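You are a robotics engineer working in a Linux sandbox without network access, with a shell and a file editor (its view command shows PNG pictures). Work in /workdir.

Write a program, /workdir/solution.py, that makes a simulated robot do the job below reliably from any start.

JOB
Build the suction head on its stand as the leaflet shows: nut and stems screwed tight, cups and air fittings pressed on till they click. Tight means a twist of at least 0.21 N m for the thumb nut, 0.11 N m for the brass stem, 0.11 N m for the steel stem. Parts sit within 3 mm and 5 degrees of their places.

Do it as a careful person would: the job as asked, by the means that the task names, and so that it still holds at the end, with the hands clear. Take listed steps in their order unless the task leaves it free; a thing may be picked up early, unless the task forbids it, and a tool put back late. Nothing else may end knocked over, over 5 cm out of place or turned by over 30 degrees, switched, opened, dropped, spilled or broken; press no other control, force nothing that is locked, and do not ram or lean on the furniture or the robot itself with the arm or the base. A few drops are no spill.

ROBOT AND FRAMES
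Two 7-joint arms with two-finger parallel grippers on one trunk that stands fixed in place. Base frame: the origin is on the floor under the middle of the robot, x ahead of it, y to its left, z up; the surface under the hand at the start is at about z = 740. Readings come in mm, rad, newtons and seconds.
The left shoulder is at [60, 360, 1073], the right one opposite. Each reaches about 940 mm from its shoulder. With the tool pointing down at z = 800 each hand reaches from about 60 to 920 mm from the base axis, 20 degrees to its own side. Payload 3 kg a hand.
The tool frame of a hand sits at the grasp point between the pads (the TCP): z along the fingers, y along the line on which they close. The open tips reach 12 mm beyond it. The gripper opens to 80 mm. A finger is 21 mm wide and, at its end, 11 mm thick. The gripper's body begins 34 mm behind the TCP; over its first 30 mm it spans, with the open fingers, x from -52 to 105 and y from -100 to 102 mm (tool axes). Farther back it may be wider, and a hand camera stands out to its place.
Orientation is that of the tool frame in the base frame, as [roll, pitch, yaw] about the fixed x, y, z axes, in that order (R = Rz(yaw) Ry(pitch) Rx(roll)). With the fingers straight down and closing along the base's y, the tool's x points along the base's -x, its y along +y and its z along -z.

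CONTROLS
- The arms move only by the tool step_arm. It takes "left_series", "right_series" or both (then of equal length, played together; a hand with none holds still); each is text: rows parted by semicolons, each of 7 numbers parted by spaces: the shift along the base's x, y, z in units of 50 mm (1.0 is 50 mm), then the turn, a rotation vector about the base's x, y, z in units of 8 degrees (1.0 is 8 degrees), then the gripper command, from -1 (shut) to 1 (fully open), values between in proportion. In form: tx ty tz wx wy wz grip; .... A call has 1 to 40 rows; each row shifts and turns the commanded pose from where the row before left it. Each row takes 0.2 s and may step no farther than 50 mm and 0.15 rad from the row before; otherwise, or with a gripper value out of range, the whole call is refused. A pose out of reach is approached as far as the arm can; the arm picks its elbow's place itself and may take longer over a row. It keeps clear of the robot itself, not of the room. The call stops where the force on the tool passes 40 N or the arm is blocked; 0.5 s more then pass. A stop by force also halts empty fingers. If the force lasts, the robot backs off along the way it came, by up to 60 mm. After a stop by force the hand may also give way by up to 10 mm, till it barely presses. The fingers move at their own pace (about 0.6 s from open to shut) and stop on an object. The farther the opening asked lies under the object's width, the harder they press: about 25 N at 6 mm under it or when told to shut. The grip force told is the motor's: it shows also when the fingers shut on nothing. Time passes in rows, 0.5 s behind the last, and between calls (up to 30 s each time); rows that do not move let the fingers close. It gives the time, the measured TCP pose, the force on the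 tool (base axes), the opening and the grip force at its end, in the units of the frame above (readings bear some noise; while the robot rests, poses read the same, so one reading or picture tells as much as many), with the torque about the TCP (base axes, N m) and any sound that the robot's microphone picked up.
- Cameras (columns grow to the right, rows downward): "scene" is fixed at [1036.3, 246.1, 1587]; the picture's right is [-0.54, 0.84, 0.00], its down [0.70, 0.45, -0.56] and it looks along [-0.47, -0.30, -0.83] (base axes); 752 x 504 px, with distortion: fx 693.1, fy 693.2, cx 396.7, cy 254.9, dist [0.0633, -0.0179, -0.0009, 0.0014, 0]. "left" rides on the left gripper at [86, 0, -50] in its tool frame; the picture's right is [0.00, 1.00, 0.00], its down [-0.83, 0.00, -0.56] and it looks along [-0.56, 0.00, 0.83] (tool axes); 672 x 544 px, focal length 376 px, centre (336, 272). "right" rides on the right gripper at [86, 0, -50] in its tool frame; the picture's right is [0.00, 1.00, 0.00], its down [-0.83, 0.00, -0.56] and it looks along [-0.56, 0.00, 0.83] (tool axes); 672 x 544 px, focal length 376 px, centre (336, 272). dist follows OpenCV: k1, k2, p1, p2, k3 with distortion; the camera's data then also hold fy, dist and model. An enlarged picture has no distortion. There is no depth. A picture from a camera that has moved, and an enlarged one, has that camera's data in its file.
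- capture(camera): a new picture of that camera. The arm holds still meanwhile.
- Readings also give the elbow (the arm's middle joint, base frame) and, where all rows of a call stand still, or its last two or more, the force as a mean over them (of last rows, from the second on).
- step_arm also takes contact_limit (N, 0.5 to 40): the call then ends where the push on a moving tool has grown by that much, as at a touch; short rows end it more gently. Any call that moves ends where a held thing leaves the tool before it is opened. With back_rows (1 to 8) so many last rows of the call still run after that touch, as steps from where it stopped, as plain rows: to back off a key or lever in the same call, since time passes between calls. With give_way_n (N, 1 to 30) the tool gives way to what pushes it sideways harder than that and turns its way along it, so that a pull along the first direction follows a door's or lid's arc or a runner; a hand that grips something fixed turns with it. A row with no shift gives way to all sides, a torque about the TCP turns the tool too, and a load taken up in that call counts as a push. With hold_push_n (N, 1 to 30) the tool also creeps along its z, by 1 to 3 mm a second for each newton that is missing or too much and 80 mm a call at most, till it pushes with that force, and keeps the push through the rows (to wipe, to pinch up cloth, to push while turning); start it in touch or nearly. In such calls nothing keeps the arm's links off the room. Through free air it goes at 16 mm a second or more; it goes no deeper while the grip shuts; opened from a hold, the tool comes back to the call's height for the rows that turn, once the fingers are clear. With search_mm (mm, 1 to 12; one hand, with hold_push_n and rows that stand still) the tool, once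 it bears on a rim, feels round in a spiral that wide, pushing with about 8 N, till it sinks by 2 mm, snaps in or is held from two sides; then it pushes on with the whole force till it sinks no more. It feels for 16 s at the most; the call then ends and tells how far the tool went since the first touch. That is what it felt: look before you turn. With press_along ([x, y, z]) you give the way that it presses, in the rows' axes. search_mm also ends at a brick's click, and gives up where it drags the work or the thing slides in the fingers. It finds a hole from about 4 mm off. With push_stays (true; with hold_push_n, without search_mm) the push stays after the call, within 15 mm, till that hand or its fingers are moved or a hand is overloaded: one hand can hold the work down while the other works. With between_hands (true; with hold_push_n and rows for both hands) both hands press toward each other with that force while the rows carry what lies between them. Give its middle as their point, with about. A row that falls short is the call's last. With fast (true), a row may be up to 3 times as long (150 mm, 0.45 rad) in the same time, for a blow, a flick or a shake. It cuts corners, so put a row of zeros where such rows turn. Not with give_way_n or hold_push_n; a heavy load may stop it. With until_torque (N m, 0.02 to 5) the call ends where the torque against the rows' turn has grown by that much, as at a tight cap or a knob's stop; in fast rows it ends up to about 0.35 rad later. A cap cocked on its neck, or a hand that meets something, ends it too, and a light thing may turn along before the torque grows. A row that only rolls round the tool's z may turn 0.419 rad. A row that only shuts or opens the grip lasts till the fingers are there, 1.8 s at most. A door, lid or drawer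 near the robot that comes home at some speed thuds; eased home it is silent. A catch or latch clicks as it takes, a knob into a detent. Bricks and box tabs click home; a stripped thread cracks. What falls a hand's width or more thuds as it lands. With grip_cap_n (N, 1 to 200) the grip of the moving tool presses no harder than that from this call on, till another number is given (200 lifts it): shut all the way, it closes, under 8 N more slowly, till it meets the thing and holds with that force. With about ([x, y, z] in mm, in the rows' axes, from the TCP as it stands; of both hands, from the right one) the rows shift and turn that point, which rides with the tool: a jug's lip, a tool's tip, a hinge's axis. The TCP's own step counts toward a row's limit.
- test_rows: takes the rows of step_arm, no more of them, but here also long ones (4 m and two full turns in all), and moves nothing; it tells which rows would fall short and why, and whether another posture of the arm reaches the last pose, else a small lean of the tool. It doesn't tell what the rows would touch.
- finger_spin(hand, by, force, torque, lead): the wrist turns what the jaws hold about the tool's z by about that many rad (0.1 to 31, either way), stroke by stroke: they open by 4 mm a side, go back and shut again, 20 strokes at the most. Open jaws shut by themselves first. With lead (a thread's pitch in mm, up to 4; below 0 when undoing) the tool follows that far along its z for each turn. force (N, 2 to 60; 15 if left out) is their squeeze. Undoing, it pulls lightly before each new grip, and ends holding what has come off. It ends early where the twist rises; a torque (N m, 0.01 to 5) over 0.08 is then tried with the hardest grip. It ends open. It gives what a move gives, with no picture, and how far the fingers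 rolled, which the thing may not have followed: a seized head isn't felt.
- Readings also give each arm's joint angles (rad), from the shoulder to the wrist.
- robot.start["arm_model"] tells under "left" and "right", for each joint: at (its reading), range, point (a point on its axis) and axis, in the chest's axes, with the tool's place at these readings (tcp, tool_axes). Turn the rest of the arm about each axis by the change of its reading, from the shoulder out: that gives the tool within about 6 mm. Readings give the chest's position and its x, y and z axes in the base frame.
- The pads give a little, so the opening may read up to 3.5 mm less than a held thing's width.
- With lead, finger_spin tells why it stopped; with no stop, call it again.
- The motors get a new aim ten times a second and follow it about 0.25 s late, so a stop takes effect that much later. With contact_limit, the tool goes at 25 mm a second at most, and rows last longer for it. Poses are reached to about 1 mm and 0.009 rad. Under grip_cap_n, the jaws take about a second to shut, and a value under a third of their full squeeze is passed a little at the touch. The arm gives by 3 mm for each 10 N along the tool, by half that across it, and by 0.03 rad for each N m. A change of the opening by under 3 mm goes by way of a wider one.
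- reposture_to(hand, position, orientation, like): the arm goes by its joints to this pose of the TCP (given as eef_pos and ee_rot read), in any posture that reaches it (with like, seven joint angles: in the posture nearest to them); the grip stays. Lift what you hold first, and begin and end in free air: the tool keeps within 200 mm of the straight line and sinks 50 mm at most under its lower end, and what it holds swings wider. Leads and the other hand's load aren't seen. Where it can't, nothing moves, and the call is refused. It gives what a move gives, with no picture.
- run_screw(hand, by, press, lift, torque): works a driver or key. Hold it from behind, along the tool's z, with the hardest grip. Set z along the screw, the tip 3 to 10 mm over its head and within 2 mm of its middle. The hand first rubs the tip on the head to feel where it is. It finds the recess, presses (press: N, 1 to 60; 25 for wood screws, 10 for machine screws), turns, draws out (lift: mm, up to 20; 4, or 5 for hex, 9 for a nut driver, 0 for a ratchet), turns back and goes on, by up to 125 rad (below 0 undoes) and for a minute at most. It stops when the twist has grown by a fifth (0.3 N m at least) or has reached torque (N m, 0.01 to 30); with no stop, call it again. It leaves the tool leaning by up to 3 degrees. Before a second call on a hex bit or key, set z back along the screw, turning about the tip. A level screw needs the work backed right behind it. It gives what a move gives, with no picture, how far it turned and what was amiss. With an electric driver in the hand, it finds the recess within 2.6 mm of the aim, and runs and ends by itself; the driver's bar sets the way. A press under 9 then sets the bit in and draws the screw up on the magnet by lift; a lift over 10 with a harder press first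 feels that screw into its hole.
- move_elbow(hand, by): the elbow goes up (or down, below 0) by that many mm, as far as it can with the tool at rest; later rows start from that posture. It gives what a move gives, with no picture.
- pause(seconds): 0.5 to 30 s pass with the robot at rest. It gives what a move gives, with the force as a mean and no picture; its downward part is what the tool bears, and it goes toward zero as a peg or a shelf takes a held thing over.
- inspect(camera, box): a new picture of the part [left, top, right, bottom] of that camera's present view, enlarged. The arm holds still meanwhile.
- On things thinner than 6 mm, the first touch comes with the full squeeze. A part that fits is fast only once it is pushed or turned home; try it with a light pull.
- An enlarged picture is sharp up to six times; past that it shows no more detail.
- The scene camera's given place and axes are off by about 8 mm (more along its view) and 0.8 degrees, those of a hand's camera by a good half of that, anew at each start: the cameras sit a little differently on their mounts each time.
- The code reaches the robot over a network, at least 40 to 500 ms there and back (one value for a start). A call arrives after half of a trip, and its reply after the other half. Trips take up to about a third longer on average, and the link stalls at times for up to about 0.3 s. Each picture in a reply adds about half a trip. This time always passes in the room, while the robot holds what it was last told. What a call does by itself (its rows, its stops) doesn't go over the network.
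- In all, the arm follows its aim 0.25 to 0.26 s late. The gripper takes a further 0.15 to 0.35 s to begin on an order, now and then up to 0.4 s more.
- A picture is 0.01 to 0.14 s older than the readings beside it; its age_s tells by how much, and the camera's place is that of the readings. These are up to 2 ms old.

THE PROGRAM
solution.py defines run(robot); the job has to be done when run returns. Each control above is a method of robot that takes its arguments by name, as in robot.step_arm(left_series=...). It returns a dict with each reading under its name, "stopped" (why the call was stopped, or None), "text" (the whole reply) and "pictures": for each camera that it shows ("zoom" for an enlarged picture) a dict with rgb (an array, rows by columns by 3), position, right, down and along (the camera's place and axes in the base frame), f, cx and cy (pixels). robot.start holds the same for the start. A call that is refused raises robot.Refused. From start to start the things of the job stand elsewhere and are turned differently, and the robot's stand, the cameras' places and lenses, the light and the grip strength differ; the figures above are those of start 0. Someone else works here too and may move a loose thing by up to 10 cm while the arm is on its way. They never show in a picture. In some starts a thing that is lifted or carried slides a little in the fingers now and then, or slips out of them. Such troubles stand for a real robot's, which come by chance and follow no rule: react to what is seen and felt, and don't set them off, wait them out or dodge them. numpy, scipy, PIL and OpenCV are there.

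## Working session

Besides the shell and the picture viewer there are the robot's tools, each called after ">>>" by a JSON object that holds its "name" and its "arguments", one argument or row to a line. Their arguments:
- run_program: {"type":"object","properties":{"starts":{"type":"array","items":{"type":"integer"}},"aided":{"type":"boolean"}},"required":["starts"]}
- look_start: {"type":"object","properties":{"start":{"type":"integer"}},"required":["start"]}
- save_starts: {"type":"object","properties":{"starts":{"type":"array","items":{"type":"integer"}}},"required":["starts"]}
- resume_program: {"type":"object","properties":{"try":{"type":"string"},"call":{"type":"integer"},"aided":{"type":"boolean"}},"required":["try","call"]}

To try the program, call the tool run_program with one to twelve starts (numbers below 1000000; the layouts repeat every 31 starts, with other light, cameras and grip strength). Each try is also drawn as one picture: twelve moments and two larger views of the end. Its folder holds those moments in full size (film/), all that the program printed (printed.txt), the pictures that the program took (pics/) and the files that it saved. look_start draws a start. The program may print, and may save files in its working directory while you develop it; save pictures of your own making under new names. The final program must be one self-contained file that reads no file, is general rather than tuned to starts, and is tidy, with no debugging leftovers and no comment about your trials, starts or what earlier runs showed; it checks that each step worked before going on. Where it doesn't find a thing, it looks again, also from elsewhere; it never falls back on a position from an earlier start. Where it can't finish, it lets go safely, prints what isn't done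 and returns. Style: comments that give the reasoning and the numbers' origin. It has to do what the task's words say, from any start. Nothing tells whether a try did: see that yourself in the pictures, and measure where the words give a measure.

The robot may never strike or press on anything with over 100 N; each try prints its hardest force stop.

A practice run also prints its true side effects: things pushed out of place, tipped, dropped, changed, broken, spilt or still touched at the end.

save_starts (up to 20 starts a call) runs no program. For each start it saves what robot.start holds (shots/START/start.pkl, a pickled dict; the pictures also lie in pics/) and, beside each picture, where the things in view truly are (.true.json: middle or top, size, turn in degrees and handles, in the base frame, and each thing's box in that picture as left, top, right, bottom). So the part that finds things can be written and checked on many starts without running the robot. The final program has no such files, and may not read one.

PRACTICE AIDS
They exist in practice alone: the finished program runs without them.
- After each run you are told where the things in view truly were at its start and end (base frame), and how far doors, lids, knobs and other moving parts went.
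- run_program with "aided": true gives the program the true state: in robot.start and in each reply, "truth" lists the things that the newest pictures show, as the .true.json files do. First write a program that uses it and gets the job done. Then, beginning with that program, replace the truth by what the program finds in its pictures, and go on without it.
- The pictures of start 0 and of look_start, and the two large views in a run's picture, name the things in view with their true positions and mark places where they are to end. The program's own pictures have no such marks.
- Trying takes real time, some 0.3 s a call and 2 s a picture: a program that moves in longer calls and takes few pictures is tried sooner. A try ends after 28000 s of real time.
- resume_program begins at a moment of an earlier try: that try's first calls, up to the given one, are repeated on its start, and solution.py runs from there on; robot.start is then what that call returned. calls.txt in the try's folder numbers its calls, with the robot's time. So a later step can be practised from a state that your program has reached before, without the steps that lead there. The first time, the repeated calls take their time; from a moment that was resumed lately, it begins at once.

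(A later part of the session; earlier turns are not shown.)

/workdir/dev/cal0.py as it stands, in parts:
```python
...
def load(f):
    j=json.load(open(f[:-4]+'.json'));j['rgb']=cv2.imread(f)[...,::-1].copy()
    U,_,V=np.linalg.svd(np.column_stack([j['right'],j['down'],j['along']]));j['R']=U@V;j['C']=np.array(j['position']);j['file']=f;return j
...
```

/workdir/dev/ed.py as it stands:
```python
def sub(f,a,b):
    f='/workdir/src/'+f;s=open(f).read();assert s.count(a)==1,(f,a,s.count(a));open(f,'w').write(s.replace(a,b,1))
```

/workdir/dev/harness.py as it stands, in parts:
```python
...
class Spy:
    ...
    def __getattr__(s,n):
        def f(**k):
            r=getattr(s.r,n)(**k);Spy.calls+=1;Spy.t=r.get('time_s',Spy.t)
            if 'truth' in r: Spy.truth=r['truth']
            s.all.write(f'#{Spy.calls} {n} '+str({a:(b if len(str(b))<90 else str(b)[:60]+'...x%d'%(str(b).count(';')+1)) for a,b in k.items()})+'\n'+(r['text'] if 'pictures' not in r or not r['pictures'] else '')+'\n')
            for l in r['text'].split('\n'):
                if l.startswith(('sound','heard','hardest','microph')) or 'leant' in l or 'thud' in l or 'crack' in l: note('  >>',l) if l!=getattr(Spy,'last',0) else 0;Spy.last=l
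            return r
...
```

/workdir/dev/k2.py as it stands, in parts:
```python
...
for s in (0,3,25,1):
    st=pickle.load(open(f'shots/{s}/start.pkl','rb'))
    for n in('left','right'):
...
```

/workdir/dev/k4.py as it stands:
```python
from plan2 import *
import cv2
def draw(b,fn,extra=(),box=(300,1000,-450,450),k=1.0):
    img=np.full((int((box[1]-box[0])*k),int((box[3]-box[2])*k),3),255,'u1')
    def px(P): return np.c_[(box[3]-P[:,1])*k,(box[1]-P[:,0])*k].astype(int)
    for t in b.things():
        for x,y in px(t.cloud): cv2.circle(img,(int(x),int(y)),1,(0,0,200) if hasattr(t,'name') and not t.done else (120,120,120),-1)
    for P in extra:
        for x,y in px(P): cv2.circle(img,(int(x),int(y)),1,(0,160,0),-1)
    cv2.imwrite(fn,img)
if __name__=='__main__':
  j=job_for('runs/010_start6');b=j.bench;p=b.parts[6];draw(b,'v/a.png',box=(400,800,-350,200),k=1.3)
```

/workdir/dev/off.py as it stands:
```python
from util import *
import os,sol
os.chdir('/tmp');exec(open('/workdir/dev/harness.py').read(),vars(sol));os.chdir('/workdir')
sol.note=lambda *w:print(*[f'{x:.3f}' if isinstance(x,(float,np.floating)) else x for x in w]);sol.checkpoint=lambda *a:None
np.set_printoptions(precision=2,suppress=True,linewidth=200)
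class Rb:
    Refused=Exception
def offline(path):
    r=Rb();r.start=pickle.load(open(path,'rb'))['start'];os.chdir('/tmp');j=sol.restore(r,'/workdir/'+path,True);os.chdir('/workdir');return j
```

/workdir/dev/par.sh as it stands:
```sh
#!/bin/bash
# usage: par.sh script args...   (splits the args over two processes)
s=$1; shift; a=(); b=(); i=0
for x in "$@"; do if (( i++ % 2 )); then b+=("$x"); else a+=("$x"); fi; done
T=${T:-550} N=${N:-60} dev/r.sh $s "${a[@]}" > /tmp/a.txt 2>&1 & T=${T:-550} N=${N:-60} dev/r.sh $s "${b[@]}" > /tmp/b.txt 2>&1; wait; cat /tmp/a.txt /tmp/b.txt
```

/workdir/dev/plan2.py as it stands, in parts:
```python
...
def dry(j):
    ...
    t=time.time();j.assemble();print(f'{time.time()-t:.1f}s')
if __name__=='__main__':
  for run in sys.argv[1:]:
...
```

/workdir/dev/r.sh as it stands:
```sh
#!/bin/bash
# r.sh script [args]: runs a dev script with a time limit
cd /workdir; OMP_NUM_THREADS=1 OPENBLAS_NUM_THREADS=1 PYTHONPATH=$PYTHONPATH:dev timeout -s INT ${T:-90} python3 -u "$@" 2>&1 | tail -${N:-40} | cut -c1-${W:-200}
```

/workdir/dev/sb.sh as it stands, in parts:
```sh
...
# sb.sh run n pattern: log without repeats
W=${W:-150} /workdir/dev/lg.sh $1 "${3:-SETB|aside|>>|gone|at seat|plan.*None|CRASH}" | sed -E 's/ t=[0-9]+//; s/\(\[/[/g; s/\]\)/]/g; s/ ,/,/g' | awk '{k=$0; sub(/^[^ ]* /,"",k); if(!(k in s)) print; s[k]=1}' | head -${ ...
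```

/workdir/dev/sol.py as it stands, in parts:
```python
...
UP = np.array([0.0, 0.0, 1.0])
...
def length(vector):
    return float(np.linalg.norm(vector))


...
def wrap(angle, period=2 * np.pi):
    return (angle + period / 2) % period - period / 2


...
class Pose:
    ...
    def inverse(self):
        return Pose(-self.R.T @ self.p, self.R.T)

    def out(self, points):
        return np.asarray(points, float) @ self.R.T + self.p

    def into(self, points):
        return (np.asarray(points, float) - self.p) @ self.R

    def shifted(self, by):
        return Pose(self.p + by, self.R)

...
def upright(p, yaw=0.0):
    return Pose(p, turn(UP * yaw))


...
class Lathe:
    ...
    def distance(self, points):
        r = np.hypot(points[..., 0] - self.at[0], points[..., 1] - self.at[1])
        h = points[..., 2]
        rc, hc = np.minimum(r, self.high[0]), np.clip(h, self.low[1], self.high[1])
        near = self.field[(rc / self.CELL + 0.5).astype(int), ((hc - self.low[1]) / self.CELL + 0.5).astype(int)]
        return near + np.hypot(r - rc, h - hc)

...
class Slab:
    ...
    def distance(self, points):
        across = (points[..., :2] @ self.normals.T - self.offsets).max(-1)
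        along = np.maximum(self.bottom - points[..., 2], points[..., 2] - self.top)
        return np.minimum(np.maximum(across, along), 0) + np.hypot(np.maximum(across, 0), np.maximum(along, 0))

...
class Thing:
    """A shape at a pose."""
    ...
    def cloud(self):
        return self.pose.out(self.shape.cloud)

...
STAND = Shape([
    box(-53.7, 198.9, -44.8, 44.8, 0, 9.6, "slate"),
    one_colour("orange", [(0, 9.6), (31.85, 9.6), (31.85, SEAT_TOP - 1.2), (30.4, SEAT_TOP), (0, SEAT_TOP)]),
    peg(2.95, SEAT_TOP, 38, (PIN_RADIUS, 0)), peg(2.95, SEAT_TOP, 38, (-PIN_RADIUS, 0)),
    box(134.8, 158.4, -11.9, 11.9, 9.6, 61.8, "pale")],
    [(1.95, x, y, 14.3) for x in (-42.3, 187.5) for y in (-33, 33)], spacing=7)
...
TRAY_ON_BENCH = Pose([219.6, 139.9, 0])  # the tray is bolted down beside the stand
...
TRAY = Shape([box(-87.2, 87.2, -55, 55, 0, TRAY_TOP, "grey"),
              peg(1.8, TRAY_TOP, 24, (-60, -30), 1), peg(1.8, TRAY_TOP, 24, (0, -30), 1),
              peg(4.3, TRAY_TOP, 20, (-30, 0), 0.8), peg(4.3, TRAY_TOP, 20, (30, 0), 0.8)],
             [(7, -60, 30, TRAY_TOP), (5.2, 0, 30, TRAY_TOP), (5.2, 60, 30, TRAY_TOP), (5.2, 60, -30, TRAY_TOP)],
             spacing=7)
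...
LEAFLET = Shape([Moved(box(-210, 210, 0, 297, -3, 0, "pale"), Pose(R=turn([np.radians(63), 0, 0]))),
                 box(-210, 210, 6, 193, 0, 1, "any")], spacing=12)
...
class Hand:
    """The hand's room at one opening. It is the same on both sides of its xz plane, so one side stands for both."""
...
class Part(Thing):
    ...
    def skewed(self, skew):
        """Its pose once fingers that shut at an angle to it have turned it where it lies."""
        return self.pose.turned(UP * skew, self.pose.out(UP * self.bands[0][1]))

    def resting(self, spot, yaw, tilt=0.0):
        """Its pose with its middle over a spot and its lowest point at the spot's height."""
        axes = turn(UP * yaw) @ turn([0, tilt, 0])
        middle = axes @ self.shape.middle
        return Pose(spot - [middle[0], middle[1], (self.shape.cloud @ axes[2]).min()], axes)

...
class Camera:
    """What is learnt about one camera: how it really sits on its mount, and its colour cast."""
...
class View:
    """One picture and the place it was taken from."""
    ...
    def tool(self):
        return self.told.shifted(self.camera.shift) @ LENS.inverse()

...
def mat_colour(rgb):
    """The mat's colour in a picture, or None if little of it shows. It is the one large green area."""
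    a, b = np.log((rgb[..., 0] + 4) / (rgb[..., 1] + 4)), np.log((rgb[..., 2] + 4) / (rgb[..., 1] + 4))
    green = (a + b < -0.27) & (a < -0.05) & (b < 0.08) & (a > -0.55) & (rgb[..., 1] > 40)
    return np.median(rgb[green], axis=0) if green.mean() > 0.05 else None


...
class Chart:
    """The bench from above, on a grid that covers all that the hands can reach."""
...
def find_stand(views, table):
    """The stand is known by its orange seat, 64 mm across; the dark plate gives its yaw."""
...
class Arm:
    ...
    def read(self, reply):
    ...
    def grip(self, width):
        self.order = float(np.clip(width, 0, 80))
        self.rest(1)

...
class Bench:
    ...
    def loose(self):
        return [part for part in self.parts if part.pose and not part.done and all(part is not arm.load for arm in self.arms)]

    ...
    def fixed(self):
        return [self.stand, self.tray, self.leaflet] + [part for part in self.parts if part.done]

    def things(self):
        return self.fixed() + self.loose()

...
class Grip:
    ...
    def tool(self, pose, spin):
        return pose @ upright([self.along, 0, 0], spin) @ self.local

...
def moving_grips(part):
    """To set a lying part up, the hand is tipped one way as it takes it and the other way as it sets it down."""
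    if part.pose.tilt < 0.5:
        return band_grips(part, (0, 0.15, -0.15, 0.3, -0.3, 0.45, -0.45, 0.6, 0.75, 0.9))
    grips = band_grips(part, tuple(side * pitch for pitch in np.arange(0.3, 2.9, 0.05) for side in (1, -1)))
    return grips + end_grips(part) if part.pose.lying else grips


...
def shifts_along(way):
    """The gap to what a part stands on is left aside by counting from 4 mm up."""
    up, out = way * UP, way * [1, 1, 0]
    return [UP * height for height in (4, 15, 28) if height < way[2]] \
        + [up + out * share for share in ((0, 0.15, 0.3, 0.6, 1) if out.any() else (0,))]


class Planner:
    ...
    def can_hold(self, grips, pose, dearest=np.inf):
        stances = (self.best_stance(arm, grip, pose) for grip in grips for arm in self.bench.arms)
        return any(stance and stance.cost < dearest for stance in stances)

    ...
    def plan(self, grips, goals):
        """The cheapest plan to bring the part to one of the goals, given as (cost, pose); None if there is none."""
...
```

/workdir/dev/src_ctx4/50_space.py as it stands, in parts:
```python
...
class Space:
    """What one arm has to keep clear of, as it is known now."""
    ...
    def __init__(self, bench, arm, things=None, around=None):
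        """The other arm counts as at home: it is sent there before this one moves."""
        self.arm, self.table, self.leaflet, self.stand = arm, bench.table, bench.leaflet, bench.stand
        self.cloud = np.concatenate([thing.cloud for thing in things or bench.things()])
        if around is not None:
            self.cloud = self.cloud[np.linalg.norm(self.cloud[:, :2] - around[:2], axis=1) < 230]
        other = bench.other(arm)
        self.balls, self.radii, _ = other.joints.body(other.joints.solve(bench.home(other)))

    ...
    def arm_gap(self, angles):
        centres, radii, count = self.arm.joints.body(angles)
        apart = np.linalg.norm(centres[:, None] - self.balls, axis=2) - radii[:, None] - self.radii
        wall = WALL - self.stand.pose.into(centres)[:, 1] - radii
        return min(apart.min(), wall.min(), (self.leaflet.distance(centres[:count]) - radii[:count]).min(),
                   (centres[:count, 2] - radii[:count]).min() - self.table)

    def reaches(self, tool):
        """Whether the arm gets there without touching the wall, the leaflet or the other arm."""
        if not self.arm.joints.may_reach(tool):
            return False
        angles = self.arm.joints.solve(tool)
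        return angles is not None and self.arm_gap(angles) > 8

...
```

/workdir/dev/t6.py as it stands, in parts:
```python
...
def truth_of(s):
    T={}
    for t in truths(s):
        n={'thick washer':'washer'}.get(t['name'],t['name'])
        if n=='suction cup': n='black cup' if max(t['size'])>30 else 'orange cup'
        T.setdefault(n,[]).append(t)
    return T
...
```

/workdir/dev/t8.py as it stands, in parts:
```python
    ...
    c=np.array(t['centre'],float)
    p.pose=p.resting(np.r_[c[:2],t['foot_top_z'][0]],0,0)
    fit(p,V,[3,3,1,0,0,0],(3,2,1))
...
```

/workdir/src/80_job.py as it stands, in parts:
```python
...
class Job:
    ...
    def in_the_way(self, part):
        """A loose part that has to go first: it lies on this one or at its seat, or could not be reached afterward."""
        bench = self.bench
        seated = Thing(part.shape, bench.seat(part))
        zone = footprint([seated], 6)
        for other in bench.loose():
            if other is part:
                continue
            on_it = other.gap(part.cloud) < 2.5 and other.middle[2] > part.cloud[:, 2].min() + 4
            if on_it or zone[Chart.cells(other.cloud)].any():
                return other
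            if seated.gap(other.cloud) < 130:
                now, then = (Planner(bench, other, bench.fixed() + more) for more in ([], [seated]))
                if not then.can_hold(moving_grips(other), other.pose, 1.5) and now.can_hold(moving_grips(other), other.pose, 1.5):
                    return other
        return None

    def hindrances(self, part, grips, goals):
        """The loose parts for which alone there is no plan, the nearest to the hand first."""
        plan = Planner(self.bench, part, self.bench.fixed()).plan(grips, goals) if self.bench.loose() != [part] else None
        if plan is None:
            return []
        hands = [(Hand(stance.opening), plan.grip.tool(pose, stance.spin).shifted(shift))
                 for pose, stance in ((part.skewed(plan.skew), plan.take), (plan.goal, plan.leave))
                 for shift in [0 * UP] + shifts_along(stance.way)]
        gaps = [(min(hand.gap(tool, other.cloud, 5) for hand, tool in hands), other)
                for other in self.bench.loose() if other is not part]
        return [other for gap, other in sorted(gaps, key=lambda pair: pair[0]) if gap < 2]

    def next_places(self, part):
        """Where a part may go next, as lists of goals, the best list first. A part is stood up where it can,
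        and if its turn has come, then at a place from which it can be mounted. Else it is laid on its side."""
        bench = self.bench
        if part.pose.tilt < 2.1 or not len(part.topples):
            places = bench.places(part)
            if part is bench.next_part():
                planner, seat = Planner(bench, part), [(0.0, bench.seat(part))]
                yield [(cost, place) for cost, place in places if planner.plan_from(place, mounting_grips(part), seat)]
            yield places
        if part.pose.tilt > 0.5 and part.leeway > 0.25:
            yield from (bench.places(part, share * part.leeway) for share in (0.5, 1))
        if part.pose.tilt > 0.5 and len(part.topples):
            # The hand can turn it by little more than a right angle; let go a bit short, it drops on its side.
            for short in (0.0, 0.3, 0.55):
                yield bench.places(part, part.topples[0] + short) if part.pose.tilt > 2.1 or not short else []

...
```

```bash
cd /workdir && python3 - <<'P'
import sys;sys.path.insert(0,'/workdir/dev')
from ed import sub
sub('50_space.py','''        self.cloud = np.concatenate([thing.cloud for thing in things or bench.things()])
''','''        self.cloud = np.concatenate([thing.cloud for thing in things or bench.things()])
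        self.tops = np.concatenate([thing.cloud[::3] for thing in things or bench.things() if thing is not bench.leaflet])
''')
sub('50_space.py','''        return min(apart.min(), wall.min(), (self.leaflet.distance(centres[:count]) - radii[:count]).min(),
                   (centres[:count, 2] - radii[:count]).min() - self.table)
''','''        gaps = [apart.min(), wall.min()]
        for centre, radius, leaflet in zip(centres[:count], radii, self.leaflet.distance(centres[:count])):
            gaps += [leaflet - radius, centre[2] - radius - self.table]
            if centre[2] - radius < self.table + 170:  # the finished head is 143 mm high
                gaps.append(np.linalg.norm(self.tops - centre, axis=1).min() - radius)
        return min(gaps)
''')
sub('50_space.py','"""Whether the arm gets there without touching the wall, the leaflet or the other arm."""','"""Whether the arm gets there without touching the wall, the things on the bench or the other arm."""')
sub('80_job.py','''            if seated.gap(other.cloud) < 130:
                now, then = (Planner(bench, other, bench.fixed() + more) for more in ([], [seated]))
                if not then.can_hold(moving_grips(other), other.pose, 1.5) and now.can_hold(moving_grips(other), other.pose, 1.5):
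                    return other
''','''            now, then = (Planner(bench, other, bench.fixed() + more) for more in ([], [seated]))
            if not then.can_hold(moving_grips(other), other.pose, 1.5) and now.can_hold(moving_grips(other), other.pose, 1.5):
                return other
''')
s=open('/workdir/src/80_job.py').read()
a=s.index('        hands = [(Hand(');b=s.index('    def next_places')
s=s[:a]+'''        hands = [(plan.grip.tool(pose, stance.spin).shifted(shift), stance.opening)
                 for pose, stance in ((part.skewed(plan.skew), plan.take), (plan.goal, plan.leave))
                 for shift in [0 * UP] + shifts_along(stance.way)]
        gaps = []
        for other in self.bench.loose():
            space = Space(self.bench, plan.arm, [other])
            gap = min(Hand(opening).gap(tool, other.cloud, 5) for tool, opening in hands)
            if other is not part and (gap < 2 or not space.reaches(hands[0][0])):
                gaps.append((gap, other))
        return [other for _, other in sorted(gaps, key=lambda pair: pair[0])]

'''+s[b:]
open('/workdir/src/80_job.py','w').write(s)
P
cat > dev/lay.py <<'E'
# dry jobs from the saved truth
from plan2 import *
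import json
from t6 import truth_of
def first_state(run): return sorted(glob.glob(f'runs/{run}/state_*.pkl'),key=lambda f:int(f.split('_')[-1][:-4]))[0]
def stand_of(s,start):
    c=Camera();pic=start['pictures']['scene'];v=View(pic,c);c.cast=mat_colour(v.rgb)
    st=find_stand([v],740);p=st.pose
    C=[upright([x,y,740],np.pi) for x in(585,635,685,735) for y in(-50,0,50,100)]+[upright([625.4+35.35*(a+b),130.7+35.35*(b-a),740],-2.356) for a in(-2,-1,0,1,2) for b in(-1,0,1)]
    q=min(C,key=lambda q:length(q.p-p.p)+100*abs(wrap(q.yaw-p.yaw)));return q,length(q.p-p.p)
def job_true(s):
    ref=offline(first_state('024_start5')).bench
    r=Rb();r.start=pickle.load(open(f'shots/{s}/start.pkl','rb'));j=Job(r);b=j.bench
    q,off=stand_of(s,r.start);b.stand=Thing(STAND,q);b.tray=Thing(TRAY,q@TRAY_ON_BENCH);T=truth_of(s)
    cells=Chart.cells((ref.stand.pose@q.inverse()).out(Chart.GRID));b.mat=ref.mat[cells];b.bare=ref.bare[cells]
    L0=upright([788,-182,740],np.radians(-132)).inverse()@ref.leaflet.pose;t=T['leaflet'][0]
    b.leaflet=Thing(LEAFLET,upright([*t['centre'][:2],740],np.radians(t['yaw']))@L0)
    b.arms[0].camera.known=True
    for k,p in enumerate(b.parts):
        L=T.get(p.name.replace('inner ','').replace('outer ',''),[])
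        if len(L)<=(k==10): print('missing',p.name);p.pose=p.resting(q.out([300,60,0]),0);continue
        t=L[k==10];tilt=np.radians(t['tilt']) if t['tilt']>5 else 0.
        p.pose=p.resting(np.r_[t['centre'][:2],t['foot_top_z'][0]],np.radians(t['yaw']+(90 if tilt or k==1 else 0)),tilt)
    return j,off
if __name__=='__main__':
  for s in sys.argv[1:]:
    j,off=job_true(int(s));out=[]
    def note(*w):
        if w[0]=='aside': out.append(w[1]+('✗' if not w[3] else f'({w[3][0][0]}{w[3][1]:.0f}{" skew" if w[3][6] else ""})'))
        elif w[0]=='SETBACK': out.append('SETBACK')
        elif w[0]=='plan' and w[2] and w[2][1]>3.5 and 'outer' not in w[1]: out.append(f'[{w[1]} {w[2][1]}]')
    sol.note=note
    import io,contextlib;f=io.StringIO()
    with contextlib.redirect_stdout(f): dry(j)
    print(s,j.bench.stand.pose.p[:2].round(),round(off),', '.join(out),f.getvalue().split()[-1],'' if 'centre' in f.getvalue() else 'NOCENTRE',flush=True)
E
./build.sh dev/harness.py; T=560 W=260 dev/par.sh dev/lay.py $(seq 0 30)
```

```text
0 [635.  50.] 10 steel stem(l2), black cup(l1), orange cup✗, orange cup✗, orange cup✗, orange cup✗, orange cup✗, orange cup✗, orange cup✗, SETBACK 115.8s 
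2 [735.  50.] 24 orange cup(r2), outer air fitting(r2), washer(l4) 44.9s 
4 [635.  50.] 8 spacer(l4), brass stem(l1) 39.2s 
6 [635.  50.] 1 [tool arm 4.49], thumb nut(l3), steel stem✗, steel stem✗, steel stem(l7 skew), steel stem✗, black cup(l0), steel stem(r6 skew) 101.8s 
8 [590. 166.] 16 outer air fitting(l0) 30.9s 
Traceback (most recent call last):
  File "/workdir/dev/sol.py", line 1144, in ask
    reply = getattr(self.robot, control)(**arguments)
            ~~~~~~~^^^^^^^^^^^^^^^^^^^^^
AttributeError: 'Rb' object has no attribute 'step_arm'

The above exception was the direct cause of the following exception:

Traceback (most recent call last):
  File "/workdir/dev/lay.py", line 34, in <module>
    with contextlib.redirect_stdout(f): dry(j)
                                        ~~~^^^
  File "/workdir/dev/plan2.py", line 20, in dry
    t=time.time();j.assemble();print(f'{time.time()-t:.1f}s')
                  ~~~~~~~~~~^^
  File "/workdir/dev/sol.py", line 2223, in assemble
    self.persist(lambda: self.advance(part), lambda: part.done, f"mount the {part.name}")
    ~~~~~~~~~~~~^^^^^^^^^^^^^^^^^^^^^^^^^^^^^^^^^^^^^^^^^^^^^^^^^^^^^^^^^^^^^^^^^^^^^^^^^
  File "/workdir/dev/sol.py", line 2187, in persist
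    step()
    ~~~~^^
  File "/workdir/dev/sol.py", line 2223, in <lambda>
    self.persist(lambda: self.advance(part), lambda: part.done, f"mount the {part.name}")
                         ~~~~~~~~~~~~^^^^^^
  File "/workdir/dev/sol.py", line 2135, in advance
    bench.look_round(other.last_place)
    ~~~~~~~~~~~~~~~~^^^^^^^^^^^^^^^^^^
  File "/workdir/dev/sol.py", line 1527, in look_round
    views = self.views_of(spot, 280, 320)
  File "/workdir/dev/sol.py", line 1491, in views_of
    if pose and self.go_if_free(arm, pose):
                ~~~~~~~~~~~~~~~^^^^^^^^^^^
  File "/workdir/dev/sol.py", line 1454, in go_if_free
    self.go(arm, pose)
    ~~~~~~~^^^^^^^^^^^
  File "/workdir/dev/sol.py", line 1393, in go
    self.go_home(self.other(arm))
    ~~~~~~~~~~~~^^^^^^^^^^^^^^^^^
  File "/workdir/dev/sol.py", line 1399, in go_home
    self.travel(arm, self.home(arm))
    ~~~~~~~~~~~^^^^^^^^^^^^^^^^^^^^^
  File "/workdir/dev/sol.py", line 1410, in travel
    if not arm.follow(poses + [goal]):
           ~~~~~~~~~~^^^^^^^^^^^^^^^^
  File "/workdir/dev/sol.py", line 1169, in follow
    if not self.call("step_arm", **{self.name + "_series": series}, **options):
           ~~~~~~~~~^^^^^^^^^^^^^^^^^^^^^^^^^^^^^^^^^^^^^^^^^^^^^^^^^^^^^^^^^^
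  File "/workdir/dev/sol.py", line 1152, in call
    self.read(self.ask(control, **arguments))
              ~~~~~~~~^^^^^^^^^^^^^^^^^^^^^^
  File "/workdir/dev/sol.py", line 1146, in ask
    raise Setback(f"{control} was refused: {refusal}") from refusal
sol.Setback: step_arm was refused: 'Rb' object has no attribute 'step_arm'
1 [685.  50.] 11 brass stem(l1), steel stem(l1) 27.9s 
3 [685.  50.] 6 thumb nut(r3) 33.9s 
missing outer air fitting
5 [590. 166.] 22 tool arm✗, tool arm✗, SETBACK, steel stem(l0), brass stem(l1) 58.9s 
7 [635.  50.] 16 brass stem✗, brass stem(l5), orange cup(l1), brass stem(l4) 63.7s 
9 [635.   0.] 16 tool flange(r6), steel stem(r0) 39.3s 
11 [635.   0.] 18 spacer(r5), steel stem(r0), orange cup(r0), black cup(r1) 41.8s 
13 [590. 166.] 9 brass stem(l1), steel stem(l0), orange cup(l1) 32.2s 
15 [590. 166.] 21 black cup✗, black cup✗, black cup✗, black cup✗, black cup✗, black cup✗, black cup✗, SETBACK 75.6s 
17 [635.   0.] 8 brass stem(l0), outer air fitting(l0) 35.2s 
19 [661.  95.] 27 steel stem(l1), thumb nut(l2) 39.2s 
21 [661.  95.] 16 spacer(l4), steel stem(l0), orange cup(l1), outer air fitting(l1) 39.8s 
23 [590. 166.] 12 orange cup(l4), brass stem(l6 skew) 57.0s 
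Traceback (most recent call last):
  File "/workdir/dev/lay.py", line 34, in <module>
    with contextlib.redirect_stdout(f): dry(j)
                                        ~~~^^^
  File "/workdir/dev/plan2.py", line 20, in dry
    t=time.time();j.assemble();print(f'{time.time()-t:.1f}s')
                  ~~~~~~~~~~^^
  File "/workdir/dev/sol.py", line 2223, in assemble
    self.persist(lambda: self.advance(part), lambda: part.done, f"mount the {part.name}")
    ~~~~~~~~~~~~^^^^^^^^^^^^^^^^^^^^^^^^^^^^^^^^^^^^^^^^^^^^^^^^^^^^^^^^^^^^^^^^^^^^^^^^^
  File "/workdir/dev/sol.py", line 2187, in persist
    step()
    ~~~~^^
  File "/workdir/dev/sol.py", line 2223, in <lambda>
    self.persist(lambda: self.advance(part), lambda: part.done, f"mount the {part.name}")
                         ~~~~~~~~~~~~^^^^^^
  File "/workdir/dev/sol.py", line 2146, in advance
    plan = Planner(bench, part).plan(mounting_grips(part), goals)
  File "/workdir/dev/sol.py", line 1768, in plan
    plan = self.plan_from(start, grips, goals) if free else None
           ~~~~~~~~~~~~~~^^^^^^^^^^^^^^^^^^^^^
  File "/workdir/dev/sol.py", line 1782, in plan_from
    take = spare > least + 0.3 and self.best_stance(arm, grip, start, spins)
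                                   ~~~~~~~~~~~~~~~~^^^^^^^^^^^^^^^^^^^^^^^^^
  File "/workdir/dev/sol.py", line 1735, in best_stance
    stance = None if best and cost >= best.cost - 0.05 else self.room(grip, pose, spin)
                                                            ~~~~~~~~~^^^^^^^^^^^^^^^^^^
  File "/workdir/dev/sol.py", line 1714, in room
    gap = min(space.hand_gap(tool.shifted(shift), opening, 6) for shift in shifts)
  File "/workdir/dev/sol.py", line 1714, in <genexpr>
    gap = min(space.hand_gap(tool.shifted(shift), opening, 6) for shift in shifts)
              ~~~~~~~~~~~~~~^^^^^^^^^^^^^^^^^^^^^^^^^^^^^^^^^
  File "/workdir/dev/sol.py", line 1237, in hand_gap
    return min(hand.lowest(tool) - self.table, hand.gap(tool, self.cloud, most))
                                               ~~~~~~~~^^^^^^^^^^^^^^^^^^^^^^^^
  File "/workdir/dev/sol.py", line 448, in gap
    local = tool.into(points).astype(np.float32)
KeyboardInterrupt
```

```bash
cd /workdir && sed -i 's/^    t=time.time();j.assemble()/    b.look_round=lambda *a:0\n    t=time.time();j.assemble()/' dev/plan2.py && sed -i 's/2>&1 | tail/2>\&1 | grep -v "^    \\|^  File.*\\(lay\\|plan2\\)" | tail/' dev/r.sh && cat > dev/k7.py <<'E'
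from lay import *
from k4 import draw
import cv2
ims=[]
for s,k in ((5,2),(10,1),(0,8),(15,7)):
    j,_=job_true(s);b=j.bench;c=b.parts[k].middle
    draw(b,'/tmp/q.png',box=(c[0]-160,c[0]+160,c[1]-160,c[1]+160),k=1.0);ims.append(cv2.resize(cv2.imread('/tmp/q.png'),(320,320)))
    print(s,b.leaflet.pose.into(b.parts[k].cloud)[:,1].max(),[round(t.gap(b.parts[k].cloud)) for t in b.fixed()])
cv2.imwrite('v/a.png',np.hstack(ims))
E
dev/r.sh dev/k7.py; T=500 W=260 dev/par.sh dev/lay.py 10 12 14 16 18 20 22 24 25 26 27 28 29 30
```

```text
missing outer air fitting
5 -36.8569558984858 [66, 11, 37]
10 -300.5597160410093 [144, 338, 217]
0 -331.38724538952926 [2, 113, 187]
15 -317.15169836788937 [3, 225, 211]
10 [635.   0.] 17 black cup✗, black cup✗, black cup✗, black cup✗, black cup✗, black cup✗, SETBACK, spacer(r5), outer air fitting(l1) 87.7s 
14 [735. -50.] 14 tool flange(r5), brass stem(r1), black cup(r0), outer air fitting(r0), thumb nut(l2) 42.2s 
18 [635.  50.] 4 inner air fitting✗, inner air fitting✗, inner air fitting(r5), inner air fitting✗, inner air fitting✗, inner air fitting(r4), inner air fitting✗, inner air fitting✗, inner air fitting(r4), inner air fitting(r6) 76.5s 
22 [635.   0.] 18 orange cup(l0) 29.4s 
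25 [590. 166.] 4 orange cup(l0), inner air fitting(l0) 38.2s 
27 [635.   0.] 15 outer air fitting(l1) 33.4s 
29 [635.  50.] 14 black cup✗, black cup✗, black cup(l8), brass stem(l0), thumb nut(l2), black cup(r3), orange cup✗, orange cup✗, orange cup✗, orange cup(r5), orange cup(r0) 83.4s 
12 [661.  95.] 3 black cup(r2), orange cup(r2), steel stem(r1), brass stem✗, brass stem✗, brass stem(l6), brass stem(l4) 64.0s 
16 [590. 166.] 23 outer air fitting(l0), brass stem(l1) 31.1s 
20 [635.   0.] 10 steel stem(r0) 49.8s 
24 [635.  50.] 9 brass stem(l1) 29.1s 
26 [635. 100.] 14 black cup✗, black cup✗, black cup✗, black cup✗, black cup✗, black cup✗, SETBACK, tool flange(l5), steel stem(l1) 38.2s 
28 [635.  50.] 5 brass stem(l0), outer air fitting(l0) 85.1s 
Traceback (most recent call last):
  File "/workdir/dev/sol.py", line 2223, in assemble
  File "/workdir/dev/sol.py", line 2187, in persist
  File "/workdir/dev/sol.py", line 2223, in <lambda>
  File "/workdir/dev/sol.py", line 2144, in advance
  File "/workdir/dev/sol.py", line 2123, in set_aside
  File "/workdir/dev/sol.py", line 2081, in hindrances
  File "/workdir/dev/sol.py", line 1768, in plan
  File "/workdir/dev/sol.py", line 1782, in plan_from
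  File "/workdir/dev/sol.py", line 1731, in best_stance
  File "/workdir/dev/sol.py", line 1037, in yaw_and_lean
  File "/workdir/dev/sol.py", line 67, in swing
KeyboardInterrupt
```

View /workdir/v/a.png

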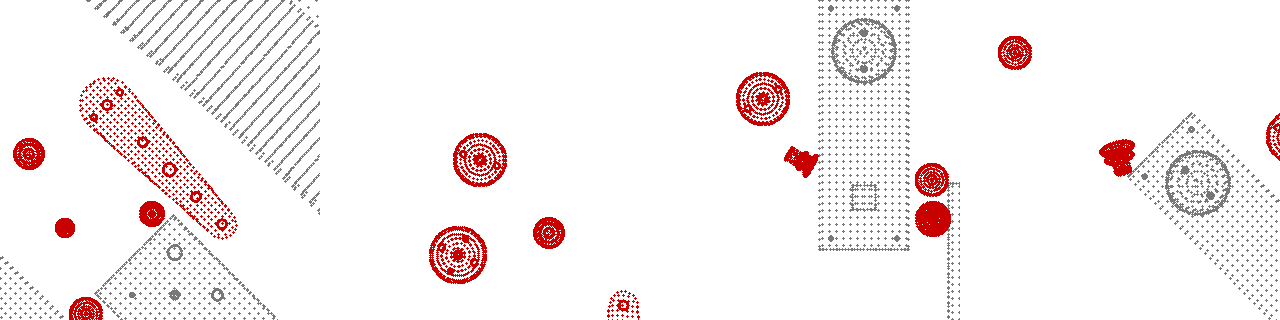

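```bash
cd /workdir && ls && wc -l src/*.py && ls dev runs && cat build.sh dev/r.sh dev/par.sh
```

```text
build.sh
dev
mont.py
pics
runs
shots
solution.py
src
start0
v
    12 src/00_head.py
   337 src/10_geometry.py
   112 src/20_shapes.py
    79 src/25_parts.py
   147 src/30_vision.py
   162 src/35_search.py
    52 src/36_fixtures.py
   112 src/37_finder.py
   201 src/40_arm.py
    86 src/50_space.py
   277 src/55_bench.py
   212 src/60_grips.py
   261 src/70_hands.py
   195 src/80_job.py
  2245 total
dev:
base.py
c1.py
cache_009_start0.pkl
cache_009_start10.pkl
cache_009_start23.pkl
cache_009_start5.pkl
cache_010_start12.pkl
cache_010_start15.pkl
cache_010_start29.pkl
cache_010_start3.pkl
cache_010_start6.pkl
cache_010_start7.pkl
cache_parts_009_start0.pkl
cache_parts_009_start10.pkl
cache_parts_009_start23.pkl
cache_parts_010_start12.pkl
cache_parts_010_start15.pkl
cache_parts_010_start29.pkl
cache_parts_010_start3.pkl
cache_parts_010_start6.pkl
cache_parts_010_start7.pkl
cal0.py
cal3.npy
cams3.pkl
e.py
e1.py
e2.py
e3.py
ed.py
g1.py
g2.py
g3.py
g4.py
g5.py
g6.py
harness.py
k1.py
k2.py
k3.py
k4.py
k5.py
k6.py
k7.py
lay.py
lg.sh
mont.py
off.py
p2.py
par.sh
pics.py
plan1.py
plan2.py
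q.py
r.sh
sb.sh
sol.py
src_ctx4
t1.py
t2.py
t3.py
t4.py
t5.py
t6.py
t7.py
t8.py
tx.sh
util.py
x1.py
x2.py
x3.py
x4.py
x5.py
x6.py
x7.py

runs:
003_start5
004_start3
005_start3
006_start3
007_start3
008_start3
009_start0
009_start10
009_start23
009_start5
010_start12
010_start15
010_start29
010_start3
010_start6
010_start7
011_start0
011_start3
012_start1
012_start25
012_start3
013_start25
013_start3
014_start3
015_start3
016_start3
017_start3
018_start3
019_start3
020_start3
021_start3
022_start3
023_start0
023_start12
023_start3
023_start6
024_start1
024_start10
024_start12
024_start15
024_start3
024_start5
024_start6
024_start7
#!/bin/bash
# usage: build.sh [extra dev files]
cd /workdir; cat src/*.py > dev/sol.py; cat dev/sol.py "$@" > solution.py
#!/bin/bash
# r.sh script [args]: runs a dev script with a time limit
cd /workdir; OMP_NUM_THREADS=1 OPENBLAS_NUM_THREADS=1 PYTHONPATH=$PYTHONPATH:dev timeout -s INT ${T:-90} python3 -u "$@" 2>&1 | grep -v "^    \|^  File.*\(lay\|plan2\)" | tail -${N:-40} | cut -c1-${W:-200}
#!/bin/bash
# usage: par.sh script args...   (splits the args over two processes)
s=$1; shift; a=(); b=(); i=0
for x in "$@"; do if (( i++ % 2 )); then b+=("$x"); else a+=("$x"); fi; done
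T=${T:-550} N=${N:-60} dev/r.sh $s "${a[@]}" > /tmp/a.txt 2>&1 & T=${T:-550} N=${N:-60} dev/r.sh $s "${b[@]}" > /tmp/b.txt 2>&1; wait; cat /tmp/a.txt /tmp/b.txt
```

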